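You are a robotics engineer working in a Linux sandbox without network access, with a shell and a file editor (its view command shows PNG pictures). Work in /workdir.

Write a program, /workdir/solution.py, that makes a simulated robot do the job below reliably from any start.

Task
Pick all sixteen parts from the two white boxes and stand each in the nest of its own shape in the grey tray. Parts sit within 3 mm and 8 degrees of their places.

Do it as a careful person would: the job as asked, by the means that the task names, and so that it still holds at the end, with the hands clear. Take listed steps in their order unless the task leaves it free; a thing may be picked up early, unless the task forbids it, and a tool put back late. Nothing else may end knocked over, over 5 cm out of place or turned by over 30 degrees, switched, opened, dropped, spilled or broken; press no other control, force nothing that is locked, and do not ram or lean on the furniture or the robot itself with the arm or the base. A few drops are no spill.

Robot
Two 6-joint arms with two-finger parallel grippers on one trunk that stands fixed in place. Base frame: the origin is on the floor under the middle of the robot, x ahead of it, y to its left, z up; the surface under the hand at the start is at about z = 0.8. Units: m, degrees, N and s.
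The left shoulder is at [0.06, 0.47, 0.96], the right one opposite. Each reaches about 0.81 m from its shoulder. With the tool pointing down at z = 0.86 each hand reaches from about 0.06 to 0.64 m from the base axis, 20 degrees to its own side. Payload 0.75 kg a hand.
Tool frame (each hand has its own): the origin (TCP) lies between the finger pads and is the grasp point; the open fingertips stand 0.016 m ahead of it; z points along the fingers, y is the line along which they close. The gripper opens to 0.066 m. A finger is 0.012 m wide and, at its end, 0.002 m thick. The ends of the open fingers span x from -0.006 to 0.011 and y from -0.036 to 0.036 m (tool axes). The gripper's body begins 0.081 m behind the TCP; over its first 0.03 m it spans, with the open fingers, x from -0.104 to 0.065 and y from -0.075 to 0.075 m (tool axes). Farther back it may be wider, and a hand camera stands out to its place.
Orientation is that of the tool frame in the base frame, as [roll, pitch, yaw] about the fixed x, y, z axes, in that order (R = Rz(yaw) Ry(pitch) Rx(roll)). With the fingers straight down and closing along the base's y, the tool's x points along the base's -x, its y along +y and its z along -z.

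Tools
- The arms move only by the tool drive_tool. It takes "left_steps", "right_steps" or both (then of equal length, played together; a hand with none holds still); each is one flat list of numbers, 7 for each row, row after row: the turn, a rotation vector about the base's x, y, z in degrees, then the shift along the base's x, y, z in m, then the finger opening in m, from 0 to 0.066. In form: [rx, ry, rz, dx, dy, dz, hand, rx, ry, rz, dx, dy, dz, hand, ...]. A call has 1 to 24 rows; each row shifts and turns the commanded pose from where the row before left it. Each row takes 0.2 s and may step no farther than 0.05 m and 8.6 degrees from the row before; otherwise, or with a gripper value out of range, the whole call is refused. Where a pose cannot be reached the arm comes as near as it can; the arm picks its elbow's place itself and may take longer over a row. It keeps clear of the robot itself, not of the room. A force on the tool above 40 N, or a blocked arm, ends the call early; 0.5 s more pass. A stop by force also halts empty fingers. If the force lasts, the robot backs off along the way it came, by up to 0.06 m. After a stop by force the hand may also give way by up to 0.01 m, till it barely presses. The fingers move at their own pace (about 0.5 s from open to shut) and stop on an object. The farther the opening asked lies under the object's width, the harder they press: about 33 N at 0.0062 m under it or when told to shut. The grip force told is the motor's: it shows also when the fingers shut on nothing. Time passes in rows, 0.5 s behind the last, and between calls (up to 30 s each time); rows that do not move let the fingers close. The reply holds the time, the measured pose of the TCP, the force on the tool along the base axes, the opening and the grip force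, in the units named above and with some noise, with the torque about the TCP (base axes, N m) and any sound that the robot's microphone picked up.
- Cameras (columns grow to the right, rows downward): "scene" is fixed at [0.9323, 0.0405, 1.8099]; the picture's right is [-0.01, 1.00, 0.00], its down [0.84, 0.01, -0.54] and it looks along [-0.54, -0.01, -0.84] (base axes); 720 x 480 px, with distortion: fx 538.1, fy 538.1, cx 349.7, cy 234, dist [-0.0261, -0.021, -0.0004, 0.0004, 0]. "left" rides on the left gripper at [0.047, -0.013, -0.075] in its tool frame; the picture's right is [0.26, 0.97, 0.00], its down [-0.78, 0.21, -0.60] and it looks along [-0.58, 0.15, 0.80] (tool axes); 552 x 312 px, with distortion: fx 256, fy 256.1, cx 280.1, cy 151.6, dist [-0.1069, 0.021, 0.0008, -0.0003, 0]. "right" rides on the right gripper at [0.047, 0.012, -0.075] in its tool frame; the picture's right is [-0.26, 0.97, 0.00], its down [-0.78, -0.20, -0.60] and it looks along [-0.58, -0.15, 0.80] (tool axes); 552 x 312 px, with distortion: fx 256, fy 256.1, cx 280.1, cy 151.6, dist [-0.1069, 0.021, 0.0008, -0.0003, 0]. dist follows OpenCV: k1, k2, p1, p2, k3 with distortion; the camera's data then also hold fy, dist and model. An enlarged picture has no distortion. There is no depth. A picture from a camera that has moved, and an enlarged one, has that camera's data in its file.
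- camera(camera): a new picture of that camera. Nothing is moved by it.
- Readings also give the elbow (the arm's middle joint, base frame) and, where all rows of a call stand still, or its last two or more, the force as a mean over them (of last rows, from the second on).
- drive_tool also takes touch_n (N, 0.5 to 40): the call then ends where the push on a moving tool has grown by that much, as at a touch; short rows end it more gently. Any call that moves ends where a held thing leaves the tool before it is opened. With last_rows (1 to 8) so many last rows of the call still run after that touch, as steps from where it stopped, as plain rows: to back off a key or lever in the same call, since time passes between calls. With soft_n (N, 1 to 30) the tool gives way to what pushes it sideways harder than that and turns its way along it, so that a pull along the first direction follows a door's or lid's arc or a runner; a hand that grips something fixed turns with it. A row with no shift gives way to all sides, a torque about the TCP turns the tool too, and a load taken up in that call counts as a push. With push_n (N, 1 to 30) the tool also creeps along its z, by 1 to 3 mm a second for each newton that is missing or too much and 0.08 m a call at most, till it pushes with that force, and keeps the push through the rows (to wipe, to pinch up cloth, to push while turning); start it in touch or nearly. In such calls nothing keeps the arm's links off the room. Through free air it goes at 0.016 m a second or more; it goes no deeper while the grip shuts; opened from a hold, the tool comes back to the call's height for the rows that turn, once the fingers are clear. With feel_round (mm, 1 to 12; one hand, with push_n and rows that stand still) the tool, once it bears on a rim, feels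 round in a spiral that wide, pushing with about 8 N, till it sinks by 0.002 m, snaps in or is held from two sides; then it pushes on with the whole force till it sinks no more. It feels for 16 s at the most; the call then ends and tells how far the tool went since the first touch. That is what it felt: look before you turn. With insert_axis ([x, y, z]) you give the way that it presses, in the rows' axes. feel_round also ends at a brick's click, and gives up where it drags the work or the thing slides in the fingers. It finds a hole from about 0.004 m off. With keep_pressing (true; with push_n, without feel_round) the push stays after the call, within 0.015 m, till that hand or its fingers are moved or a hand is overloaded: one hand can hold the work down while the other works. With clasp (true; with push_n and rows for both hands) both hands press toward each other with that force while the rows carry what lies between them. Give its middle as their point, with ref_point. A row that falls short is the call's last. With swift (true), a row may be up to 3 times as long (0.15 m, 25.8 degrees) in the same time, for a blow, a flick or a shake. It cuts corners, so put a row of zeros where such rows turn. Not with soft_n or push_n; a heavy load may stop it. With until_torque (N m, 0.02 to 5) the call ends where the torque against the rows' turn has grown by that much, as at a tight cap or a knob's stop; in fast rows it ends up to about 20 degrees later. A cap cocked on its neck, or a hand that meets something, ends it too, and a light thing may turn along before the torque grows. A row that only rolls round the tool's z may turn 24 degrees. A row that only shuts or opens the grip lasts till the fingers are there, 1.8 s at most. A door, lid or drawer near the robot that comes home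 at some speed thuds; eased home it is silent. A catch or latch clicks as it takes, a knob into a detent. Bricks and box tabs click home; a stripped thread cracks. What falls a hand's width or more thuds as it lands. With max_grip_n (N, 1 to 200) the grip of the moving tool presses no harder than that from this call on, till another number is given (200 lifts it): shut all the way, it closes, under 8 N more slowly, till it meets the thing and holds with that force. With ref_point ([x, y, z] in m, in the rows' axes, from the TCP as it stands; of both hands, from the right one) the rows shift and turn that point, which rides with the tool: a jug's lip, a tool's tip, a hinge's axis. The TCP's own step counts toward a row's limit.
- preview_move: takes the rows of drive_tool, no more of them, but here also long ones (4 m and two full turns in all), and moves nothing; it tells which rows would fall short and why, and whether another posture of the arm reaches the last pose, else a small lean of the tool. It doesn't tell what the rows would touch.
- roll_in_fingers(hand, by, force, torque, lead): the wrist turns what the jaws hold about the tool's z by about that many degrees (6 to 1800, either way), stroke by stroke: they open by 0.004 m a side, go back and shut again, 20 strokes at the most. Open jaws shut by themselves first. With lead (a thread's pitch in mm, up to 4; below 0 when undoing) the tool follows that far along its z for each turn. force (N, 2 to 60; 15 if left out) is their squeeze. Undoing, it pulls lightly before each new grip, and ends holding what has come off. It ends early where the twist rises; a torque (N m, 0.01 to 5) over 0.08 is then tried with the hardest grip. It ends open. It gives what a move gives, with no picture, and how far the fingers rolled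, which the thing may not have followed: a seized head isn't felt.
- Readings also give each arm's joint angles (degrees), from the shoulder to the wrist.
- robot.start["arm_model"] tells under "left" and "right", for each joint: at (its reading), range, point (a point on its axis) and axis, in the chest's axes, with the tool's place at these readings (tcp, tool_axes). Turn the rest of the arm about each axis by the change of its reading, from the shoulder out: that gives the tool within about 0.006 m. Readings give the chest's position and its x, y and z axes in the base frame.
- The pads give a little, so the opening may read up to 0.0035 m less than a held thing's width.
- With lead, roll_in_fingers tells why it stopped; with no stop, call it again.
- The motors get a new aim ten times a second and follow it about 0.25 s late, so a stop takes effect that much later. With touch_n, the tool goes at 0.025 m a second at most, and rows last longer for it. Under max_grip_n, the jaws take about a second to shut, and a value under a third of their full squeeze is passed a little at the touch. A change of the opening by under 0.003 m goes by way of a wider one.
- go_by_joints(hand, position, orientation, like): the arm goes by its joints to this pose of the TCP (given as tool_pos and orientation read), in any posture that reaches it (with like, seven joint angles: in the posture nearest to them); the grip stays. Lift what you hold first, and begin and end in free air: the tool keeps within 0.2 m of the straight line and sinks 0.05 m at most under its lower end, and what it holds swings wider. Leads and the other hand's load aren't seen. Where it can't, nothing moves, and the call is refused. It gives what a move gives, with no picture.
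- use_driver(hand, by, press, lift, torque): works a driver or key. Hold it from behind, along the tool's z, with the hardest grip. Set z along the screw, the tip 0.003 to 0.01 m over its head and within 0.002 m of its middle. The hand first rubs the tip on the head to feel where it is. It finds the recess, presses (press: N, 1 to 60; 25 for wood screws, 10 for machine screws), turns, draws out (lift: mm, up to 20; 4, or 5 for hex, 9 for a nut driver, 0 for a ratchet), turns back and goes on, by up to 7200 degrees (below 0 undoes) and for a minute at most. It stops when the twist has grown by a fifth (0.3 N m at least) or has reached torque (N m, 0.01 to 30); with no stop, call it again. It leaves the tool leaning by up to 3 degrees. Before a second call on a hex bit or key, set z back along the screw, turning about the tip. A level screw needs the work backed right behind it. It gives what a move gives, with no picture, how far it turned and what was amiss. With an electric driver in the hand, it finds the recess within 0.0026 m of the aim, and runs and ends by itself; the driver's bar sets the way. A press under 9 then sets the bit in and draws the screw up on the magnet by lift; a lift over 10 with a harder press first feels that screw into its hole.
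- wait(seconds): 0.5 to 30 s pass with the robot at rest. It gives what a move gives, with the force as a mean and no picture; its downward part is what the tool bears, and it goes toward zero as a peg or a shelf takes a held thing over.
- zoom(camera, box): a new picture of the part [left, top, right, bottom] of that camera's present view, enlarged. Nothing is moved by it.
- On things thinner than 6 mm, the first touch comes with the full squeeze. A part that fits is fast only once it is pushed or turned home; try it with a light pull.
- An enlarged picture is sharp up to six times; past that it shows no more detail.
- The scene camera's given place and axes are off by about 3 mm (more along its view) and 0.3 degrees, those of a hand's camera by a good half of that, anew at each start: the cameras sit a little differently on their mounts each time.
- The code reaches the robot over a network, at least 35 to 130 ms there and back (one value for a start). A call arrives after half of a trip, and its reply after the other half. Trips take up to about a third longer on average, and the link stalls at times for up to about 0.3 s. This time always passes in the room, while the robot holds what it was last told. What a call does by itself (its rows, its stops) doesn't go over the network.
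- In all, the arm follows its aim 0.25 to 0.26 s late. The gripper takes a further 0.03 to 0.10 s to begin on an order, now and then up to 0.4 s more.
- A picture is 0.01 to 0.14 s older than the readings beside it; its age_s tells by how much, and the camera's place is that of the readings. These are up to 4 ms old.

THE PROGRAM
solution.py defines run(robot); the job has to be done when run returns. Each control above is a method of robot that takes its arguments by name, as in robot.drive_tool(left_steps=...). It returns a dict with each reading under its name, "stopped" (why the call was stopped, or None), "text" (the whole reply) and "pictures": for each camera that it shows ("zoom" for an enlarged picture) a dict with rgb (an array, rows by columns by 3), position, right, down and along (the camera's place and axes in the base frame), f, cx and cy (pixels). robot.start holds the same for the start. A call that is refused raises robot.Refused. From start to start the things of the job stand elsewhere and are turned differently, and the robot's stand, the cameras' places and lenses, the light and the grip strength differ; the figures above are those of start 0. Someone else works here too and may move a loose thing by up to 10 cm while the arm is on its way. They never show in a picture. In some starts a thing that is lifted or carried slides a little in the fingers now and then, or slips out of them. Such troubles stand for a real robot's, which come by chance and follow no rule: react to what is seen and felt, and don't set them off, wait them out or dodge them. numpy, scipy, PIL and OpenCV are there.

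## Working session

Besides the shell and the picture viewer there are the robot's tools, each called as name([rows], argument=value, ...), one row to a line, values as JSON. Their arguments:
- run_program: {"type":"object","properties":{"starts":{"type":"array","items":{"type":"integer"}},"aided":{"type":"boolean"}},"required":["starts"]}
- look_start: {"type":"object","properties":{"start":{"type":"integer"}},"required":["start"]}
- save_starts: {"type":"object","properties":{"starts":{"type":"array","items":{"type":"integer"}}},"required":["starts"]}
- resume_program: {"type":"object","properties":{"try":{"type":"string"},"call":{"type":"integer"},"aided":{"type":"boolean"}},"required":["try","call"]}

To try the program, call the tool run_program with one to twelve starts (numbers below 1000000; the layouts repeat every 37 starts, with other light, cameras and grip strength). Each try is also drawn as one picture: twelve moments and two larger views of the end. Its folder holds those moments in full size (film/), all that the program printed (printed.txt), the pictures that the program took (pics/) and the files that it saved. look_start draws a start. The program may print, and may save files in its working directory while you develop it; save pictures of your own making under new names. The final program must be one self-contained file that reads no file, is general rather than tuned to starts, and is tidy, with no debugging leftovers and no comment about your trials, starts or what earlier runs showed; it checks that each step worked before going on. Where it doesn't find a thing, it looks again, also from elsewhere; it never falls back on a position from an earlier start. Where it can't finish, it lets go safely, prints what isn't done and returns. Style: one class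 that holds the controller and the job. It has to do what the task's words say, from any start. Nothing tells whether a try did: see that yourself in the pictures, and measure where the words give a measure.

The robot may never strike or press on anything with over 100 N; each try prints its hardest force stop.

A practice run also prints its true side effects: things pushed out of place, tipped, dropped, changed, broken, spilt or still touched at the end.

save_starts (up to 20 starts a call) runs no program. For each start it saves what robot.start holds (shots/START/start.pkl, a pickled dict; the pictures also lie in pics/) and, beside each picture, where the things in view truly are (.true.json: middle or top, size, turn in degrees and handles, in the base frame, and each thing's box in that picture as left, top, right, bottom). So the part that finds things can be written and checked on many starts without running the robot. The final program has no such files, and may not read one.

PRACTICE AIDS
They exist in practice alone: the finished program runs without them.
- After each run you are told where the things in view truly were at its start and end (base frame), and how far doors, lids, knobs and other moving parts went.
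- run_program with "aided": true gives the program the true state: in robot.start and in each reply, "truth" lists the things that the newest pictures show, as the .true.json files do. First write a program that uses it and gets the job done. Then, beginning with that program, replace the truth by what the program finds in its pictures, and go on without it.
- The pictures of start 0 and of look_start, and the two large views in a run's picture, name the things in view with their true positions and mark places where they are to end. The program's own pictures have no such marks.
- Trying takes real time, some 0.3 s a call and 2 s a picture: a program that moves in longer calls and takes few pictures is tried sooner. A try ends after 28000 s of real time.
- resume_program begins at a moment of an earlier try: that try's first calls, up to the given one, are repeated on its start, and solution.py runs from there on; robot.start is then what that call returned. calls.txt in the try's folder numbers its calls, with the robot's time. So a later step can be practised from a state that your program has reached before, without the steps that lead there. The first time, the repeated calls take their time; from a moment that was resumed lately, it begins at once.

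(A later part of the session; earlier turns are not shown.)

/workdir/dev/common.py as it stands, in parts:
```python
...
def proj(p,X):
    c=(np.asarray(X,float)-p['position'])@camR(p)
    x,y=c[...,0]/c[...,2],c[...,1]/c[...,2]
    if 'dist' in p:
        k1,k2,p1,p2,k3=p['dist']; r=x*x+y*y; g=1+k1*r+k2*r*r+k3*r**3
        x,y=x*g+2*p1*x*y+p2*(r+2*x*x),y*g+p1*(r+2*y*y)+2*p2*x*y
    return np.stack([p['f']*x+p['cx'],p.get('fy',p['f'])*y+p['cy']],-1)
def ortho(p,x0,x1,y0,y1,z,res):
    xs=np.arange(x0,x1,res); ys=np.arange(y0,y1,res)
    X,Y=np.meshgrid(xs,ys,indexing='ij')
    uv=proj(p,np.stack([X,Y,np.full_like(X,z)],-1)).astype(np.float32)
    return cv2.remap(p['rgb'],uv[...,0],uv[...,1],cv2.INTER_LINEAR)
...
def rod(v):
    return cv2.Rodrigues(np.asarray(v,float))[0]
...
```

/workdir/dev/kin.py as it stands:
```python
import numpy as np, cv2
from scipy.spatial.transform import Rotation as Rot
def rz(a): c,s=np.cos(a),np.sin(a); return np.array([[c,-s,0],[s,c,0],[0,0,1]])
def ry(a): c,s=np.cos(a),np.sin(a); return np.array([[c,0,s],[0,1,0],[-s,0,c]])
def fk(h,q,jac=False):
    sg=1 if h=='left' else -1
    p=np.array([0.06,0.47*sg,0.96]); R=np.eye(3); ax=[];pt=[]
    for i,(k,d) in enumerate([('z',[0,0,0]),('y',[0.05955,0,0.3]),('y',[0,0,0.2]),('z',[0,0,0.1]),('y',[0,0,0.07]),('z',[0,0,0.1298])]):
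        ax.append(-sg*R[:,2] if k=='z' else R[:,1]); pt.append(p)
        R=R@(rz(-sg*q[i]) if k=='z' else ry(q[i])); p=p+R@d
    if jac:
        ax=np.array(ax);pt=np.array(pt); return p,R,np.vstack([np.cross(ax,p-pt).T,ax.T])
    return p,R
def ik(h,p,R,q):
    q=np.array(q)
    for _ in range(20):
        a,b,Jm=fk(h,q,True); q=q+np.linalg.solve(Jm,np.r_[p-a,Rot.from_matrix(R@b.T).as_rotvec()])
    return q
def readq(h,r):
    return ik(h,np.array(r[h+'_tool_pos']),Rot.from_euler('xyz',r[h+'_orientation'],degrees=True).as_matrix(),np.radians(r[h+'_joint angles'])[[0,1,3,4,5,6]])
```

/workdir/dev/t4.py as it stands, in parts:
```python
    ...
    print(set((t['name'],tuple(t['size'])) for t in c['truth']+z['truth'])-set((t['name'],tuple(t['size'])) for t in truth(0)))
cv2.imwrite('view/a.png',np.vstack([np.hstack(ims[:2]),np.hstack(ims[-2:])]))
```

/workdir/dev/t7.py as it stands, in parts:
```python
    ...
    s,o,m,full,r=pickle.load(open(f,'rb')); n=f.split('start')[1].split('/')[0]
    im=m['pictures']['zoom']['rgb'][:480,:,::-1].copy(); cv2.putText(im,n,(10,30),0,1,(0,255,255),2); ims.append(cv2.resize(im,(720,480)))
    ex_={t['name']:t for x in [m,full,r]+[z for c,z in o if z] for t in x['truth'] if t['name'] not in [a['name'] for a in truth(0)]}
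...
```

View /workdir/view/m0.png

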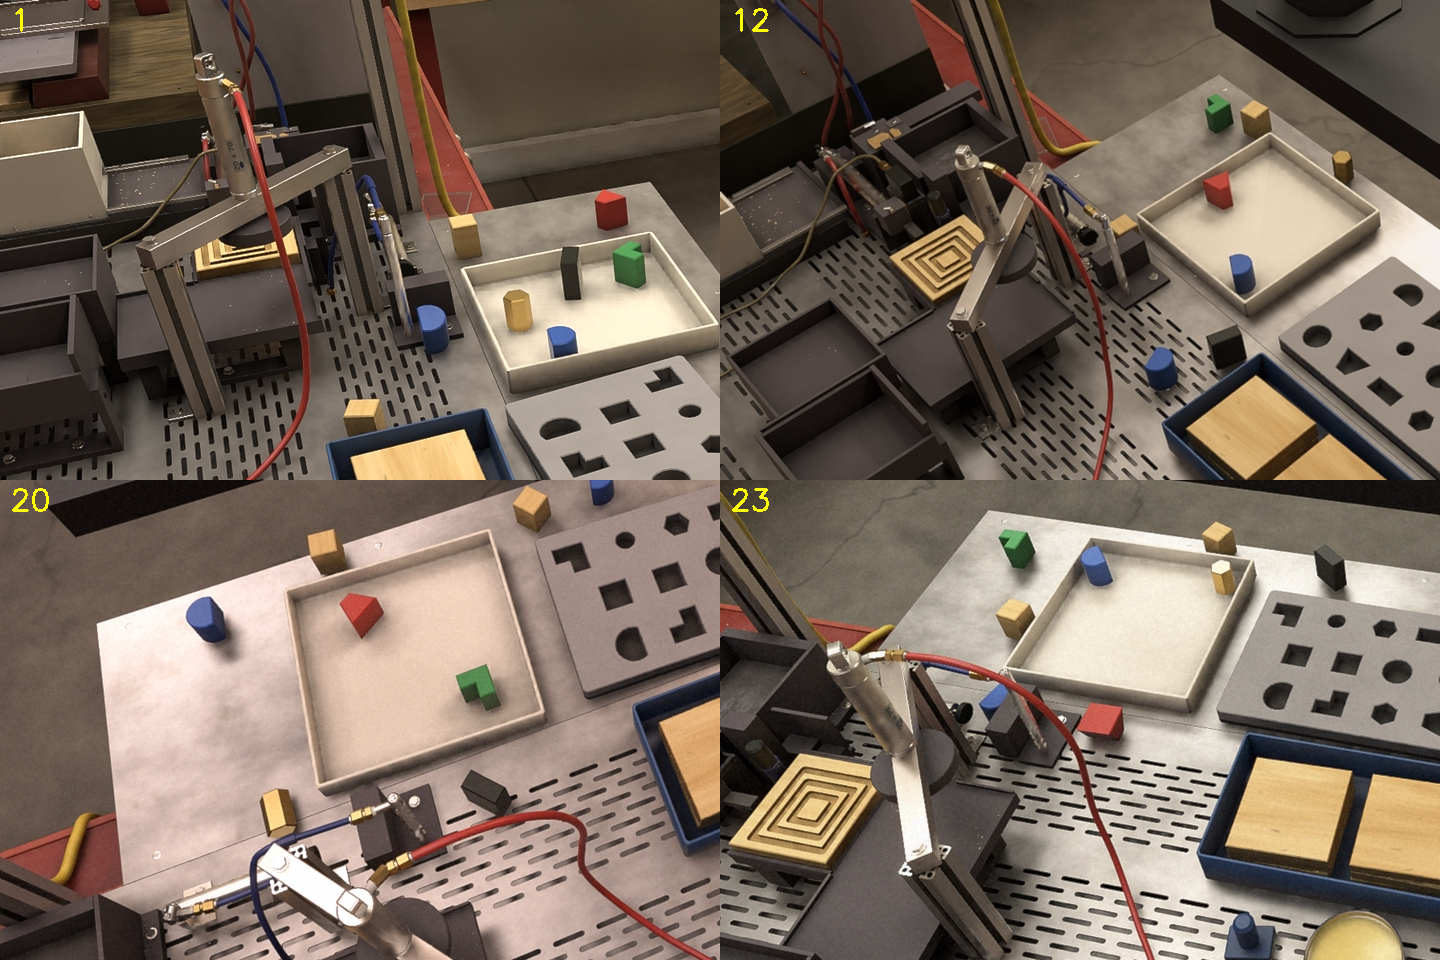

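View /workdir/view/m1.png

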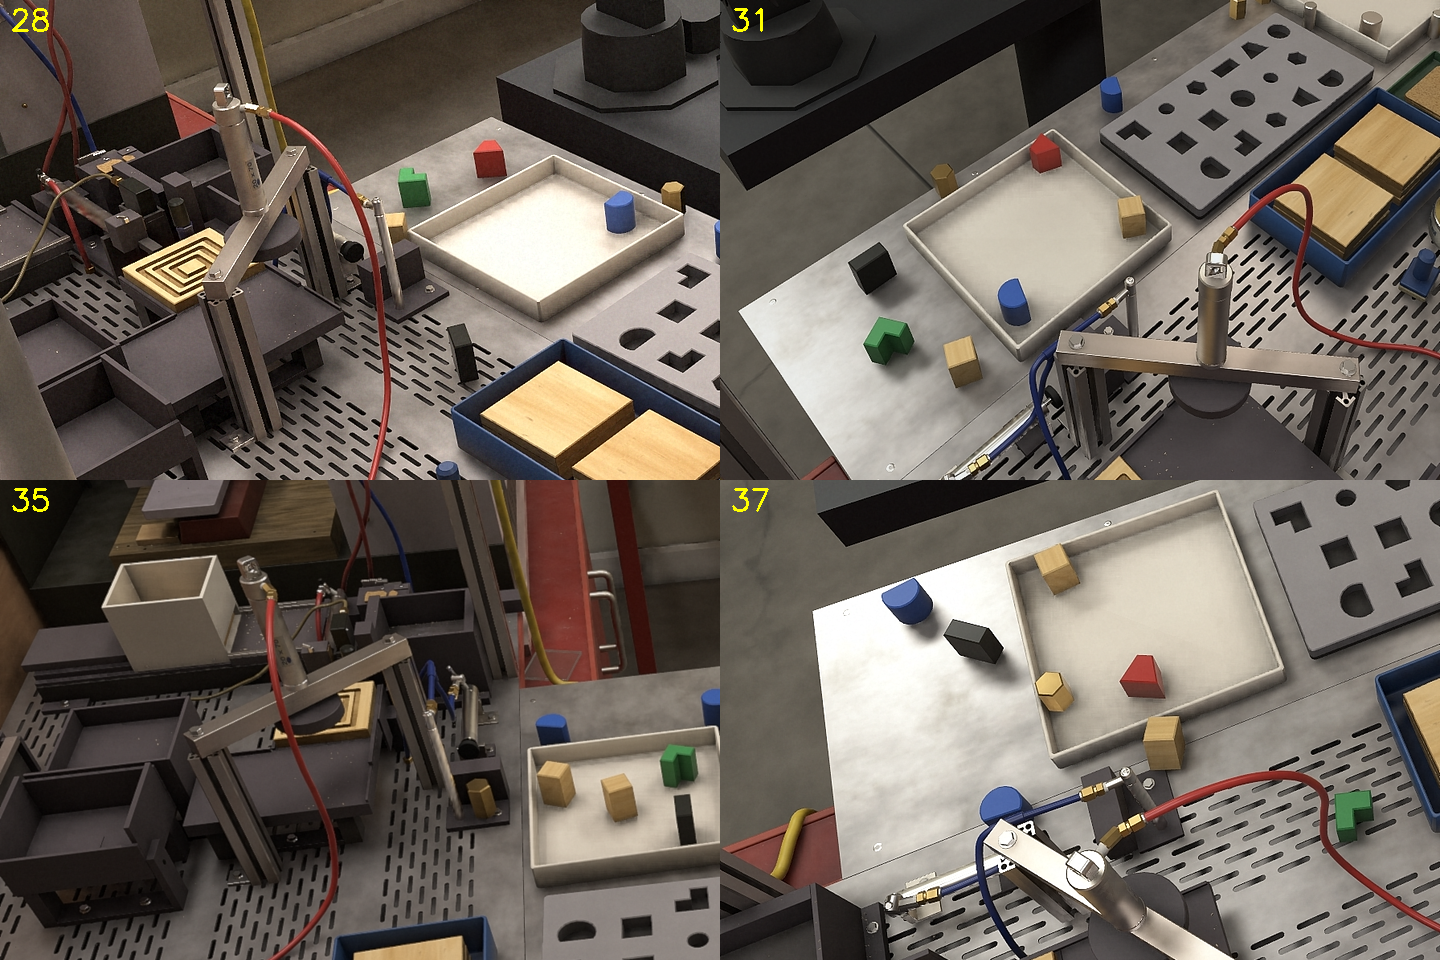

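View /workdir/view/m2.png

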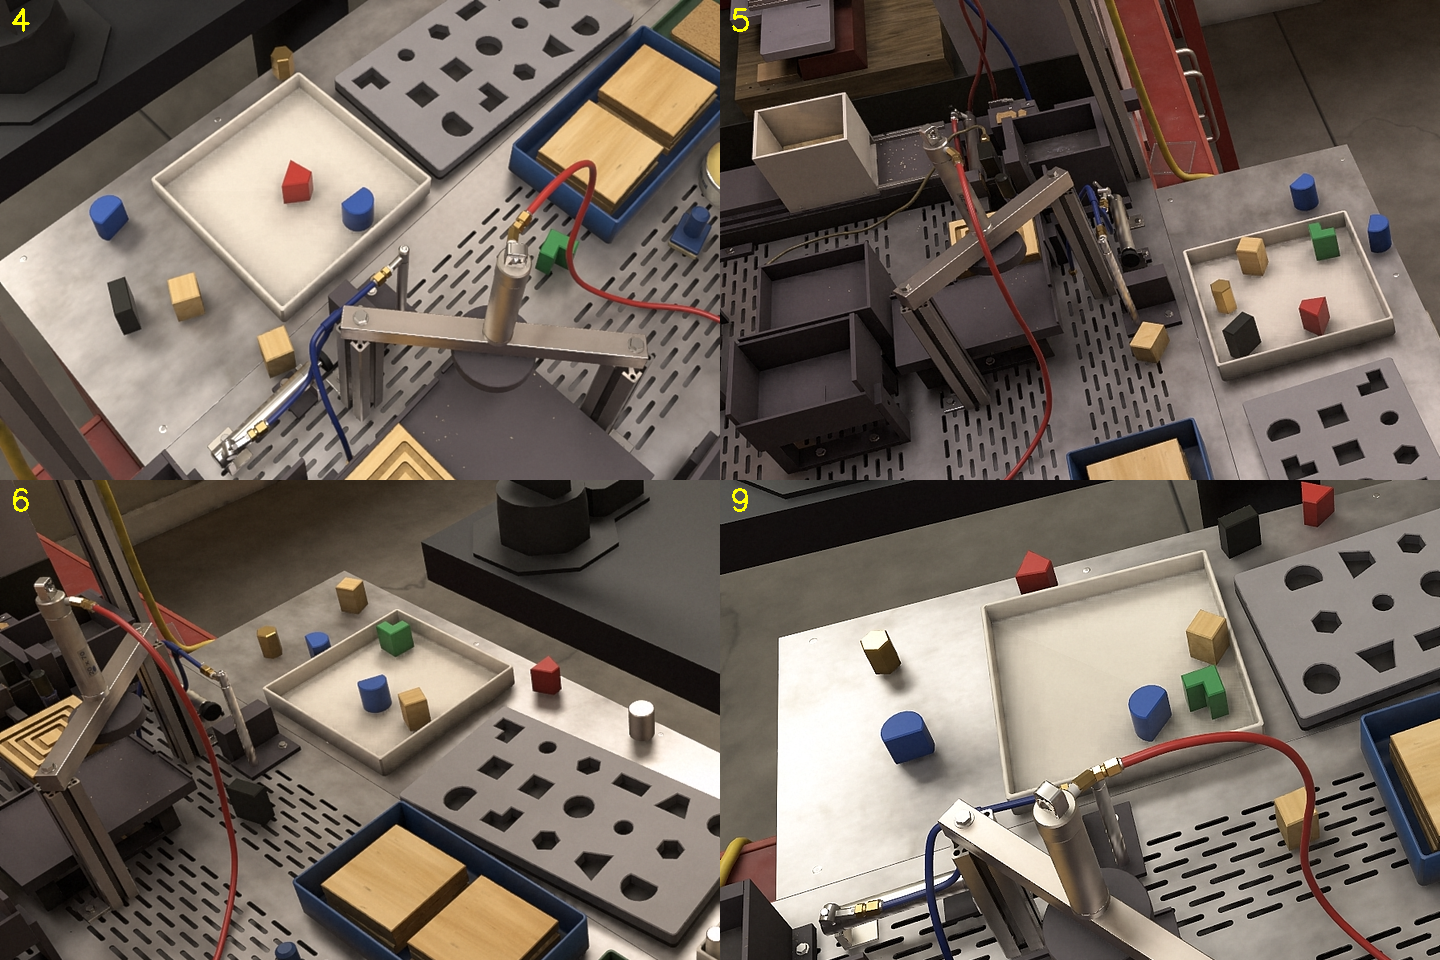

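```bash
cd /workdir; cat > dev/t8.py <<'E'
from vis0 import *
import re
from scipy.optimize import least_squares
txt='''cyltop 1:(205,57); 12:(243,149); 20:(351,420); 23:(115,166); 28:(222,87); 31:(495,260); 35:(247,79); 37:(362,383); 4:(517,250); 5:(212,130); 6:(43,101); 9:(327,306).
beamnear 1:(334,151); 20:(279,379); 28:(293,153); 31:(357,342); 35:(396,161); 37:(287,359); 4:(360,318); 5:(336,174); 9:(244,337).
beamfar 1:(150,244); 12:(243,312); 23:(200,369); 28:(214,264); 31:(628,367); 35:(199,253); 4:(637,344); 5:(186,292); 6:(46,288).
rodtop 12:(382,214); 20:(394,317); 23:(284,193); 28:(378,200); 31:(410,281); 35:(428,233); 37:(405,292); 4:(404,249); 6:(222,194); 1:(383,215).
pusherhead 28:(352,251); 35:(469,269); 23:(241,233); 5:(410,257); 6:(210,230); 12:(368,239).
platebolt 12:(434,277); 20:(414,321); 23:(342,239); 28:(431,289); 37:(428,303); 5:(449,315); 6:(283,265); 35:(490,337).
tablecorner 1:(651,182); 12:(501,75); 20:(97,144); 23:(269,31); 28:(493,118); 31:(19,306); 37:(93,131); 5:(626,145); 6:(345,91); 9:(59,157).
plate_n+ 12:(450,282); 20:(428,304); 23:(361,232); 28:(449,292); 35:(509,344); 5:(466,320); 6:(301,265).
plate_f+ 12:(412,308); 23:(340,286); 28:(404,319); 35:(447,346); 6:(254,298); 37:(463,355); 9:(425,390).
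block_n+ 12:(421,241); 28:(422,251); 35:(502,291); 5:(451,280); 6:(272,226); 1:(451,281).
block_f- 28:(359,265); 6:(214,243); 23:(265,253); 12:(376,251).
bluebox 1:(487,409); 12:(541,353); 20:(633,226); 23:(518,254); 28:(563,339); 31:(527,189); 4:(509,151); 5:(478,420); 6:(402,322); 9:(640,240); 37:(643,178).
farfoot 1:(205,412); 12:(292,422); 28:(262,430); 35:(260,400); 5:(257,400); 6:(117,420).
nearfoot 1:(367,312); 12:(345,280); 28:(328,296); 35:(428,305); 31:(372,455); 4:(362,412).
bed 1:(322,322); 12:(354,318); 23:(297,314); 28:(342,312); 35:(376,314); 5:(341,326); 6:(195,297); 20:(469,424).
pusherrear 20:(172,430); 37:(175,424); 4:(222,455); 9:(110,435); 35:(453,192); 5:(386,188).
post 1:(402,209); 35:(505,198); 5:(421,181)
boxrim_far 20:(319,308)
hose0 1:(238,93); 12:(282,171); 20:(412,377); 23:(187,177); 28:(272,114); 31:(513,225); 35:(272,118); 37:(426,340); 4:(530,210); 5:(238,165); 6:(97,128); 9:(402,283).'''
S=[37,1,4,5,6,9,12,20,23,28,31,35]
D={s:pickle.load(open(f'runs/008_start{s}/out.pkl','rb')) for s in S}
P={s:D[s][2]['pictures']['zoom'] for s in S}
names=[];obs=[]
for l in txt.split('\n'):
    m=re.findall(r'(\d+):\((\d+),(\d+)\)',l)
    if len(m)<2: continue
    names.append(l.split()[0]); obs+=[(len(names)-1,int(a),np.array([float(b),float(c)*min(480,P[int(a)]['rgb'].shape[0])/480])) for a,b,c in m]
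n=len(names)
def tf(x,s,X):
    o=x[3*n:].reshape(-1,6)[S.index(s)]; c=np.array([.55,-.4,.8]); return (X-c)@rod(o[3:]).T+c+o[:3]
def f(x):
    X=x[:3*n].reshape(-1,3); O=x[3*n:].reshape(-1,6)
    return np.r_[np.concatenate([proj(P[s],tf(x,s,X[i]))-u for i,s,u in obs]),O[0,:2]/1e-3,O[:,2]/.004,O[:,3:].ravel()/.005,(X[6,2]-.8)/1e-4]
x=least_squares(f,np.r_[np.tile([.6,-.4,.85],n),np.zeros(6*len(S))],loss='soft_l1').x
X=x[:3*n].reshape(-1,3); C=X[6]; print('corner',C*1e3,np.abs(f(x)).mean())
for a,b in zip(names,X): print(a,((b-C)*1e3).round())
for s in S: print(s,(tf(x,s,C)*1e3).round(),end=' ')
print()
g=np.stack(np.meshgrid(np.arange(.5,.95,.004),np.arange(-.66,-.1,.004),np.arange(.8,1.1,.004),indexing='ij'),-1).reshape(-1,3)
for nm,ch in(('red',0),('blue',2)):
    v=np.zeros(len(g)); seen=np.zeros(len(g))
    for s in S:
        im=P[s]['rgb'].astype(float)+5; m=cv2.dilate((im[...,ch]>(2 if ch==0 else 1.4)*im[...,1]).astype(np.uint8),np.ones((5,5))); u=proj(P[s],tf(x,s,g)).round().astype(int)
        ok=(u[:,0]>=0)&(u[:,0]<720)&(u[:,1]>=0)&(u[:,1]<m.shape[0]); v[ok]+=m[u[ok,1],u[ok,0]]; seen+=ok
    k=(v>=(5 if ch==0 else 6))&(v>=seen*(.8 if ch==0 else .5)); pts=g[k]; out=[]
    while len(pts):
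        d=np.linalg.norm(pts-pts[pts[:,2].argmax()],axis=1)<.03; out.append(((pts[d].mean(0)-C)*1e3).round().astype(int).tolist()); pts=pts[~d]
    print(nm,out)
pickle.dump({s:tf(x,s,C) for s in S},open('dev/corners.pkl','wb'))
# mosaic
ims=[]
for s in (37,6):
    c=tf(x,s,C); im=ortho(D[s][3]['pictures']['scene'],c[0]-.03,c[0]+.47,c[1]-.03,c[1]+1.27,.8,.001)
    for cc,z in D[s][1]:
        if z:
            o=ortho(z['pictures']['zoom'],c[0]-.03,c[0]+.47,c[1]-.03,c[1]+1.27,.8,.001); m=cv2.erode((o.sum(2)>0).astype(np.uint8),np.ones((5,5)))>0; im[m]=o[m]
    im=im[:500,:1300,::-1].copy()
    for k in range(30,1300,100): im[::4,k]=(0,255,0); cv2.putText(im,str(k-30),(k+2,12),0,.4,(0,255,255))
    for k in range(30,500,100): im[k,::4]=(0,255,0)
    ims.append(im)
cv2.imwrite('view/a.png',np.vstack(ims))
E
python3 dev/t8.py
```

```text
corner [ 261.76 -636.02  800.  ] 1.3180514420463492
cyltop [439. 236. 294.]
beamnear [357. 170. 170.]
beamfar [520. 301. 171.]
rodtop [329. 252. 135.]
pusherhead [316. 159.  30.]
platebolt [292. 251.   8.]
tablecorner [0. 0. 0.]
plate_n+ [279. 265.   4.]
plate_f+ [342. 267.   5.]
block_n+ [278. 228.  42.]
block_f- [334. 199.  39.]
bluebox [292. 458.  41.]
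farfoot [525. 306.   3.]
nearfoot [363. 167.  -6.]
bed [406. 278.  56.]
pusherrear [325.  53.  55.]
post [282. -16.   9.]
hose0 [423. 275. 275.]
37 [ 263. -638.  801.] 1 [ 319. -581.  800.] 4 [ 266. -631.  806.] 5 [ 353. -675.  794.] 6 [ 258. -684.  805.] 9 [ 312. -531.  801.] 12 [ 266. -472.  795.] 20 [ 313. -584.  805.] 23 [ 305. -672.  795.] 28 [ 209. -578.  799.] 31 [ 363. -678.  801.] 35 [ 304. -677.  800.] 
red [[421, 302, 272], [417, 281, 266], [419, 340, 259], [419, 361, 240], [420, 375, 212], [420, 379, 181], [420, 378, 151], [420, 374, 119], [424, 373, 87], [422, 64, 72], [431, 378, 58], [443, 389, 33], [463, 405, 17], [487, 425, 8], [504, 440, 6]]
blue [[470, 434, 294], [339, 196, 147], [332, 169, 132], [330, 203, 128], [332, 144, 116], [323, 182, 113], [329, 514, 100], [319, 162, 100], [345, 125, 92], [322, 491, 84], [340, 107, 78], [332, 130, 75], [318, 508, 75], [338, 126, 66], [309, 485, 57], [313, 520, 57], [376, 127, 58], [428, 488, 55], [331, 102, 55], [303, 510, 42], [328, 118, 49], [421, 467, 41], [304, 468, 36], [424, 516, 37], [362, 459, 42], [384, 126, 37], [409, 464, 27], [295, 491, 24], [419, 484, 24], [298, 523, 22], [326, 96, 36], [416, 462, 16], [416, 522, 13], [294, 471, 11], [317, 465, 16], [287, 508, 5], [360, 464, 12], [403, 468, 7], [412, 484, 5], [411, 514, 2], [284, 484, 0]]
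```

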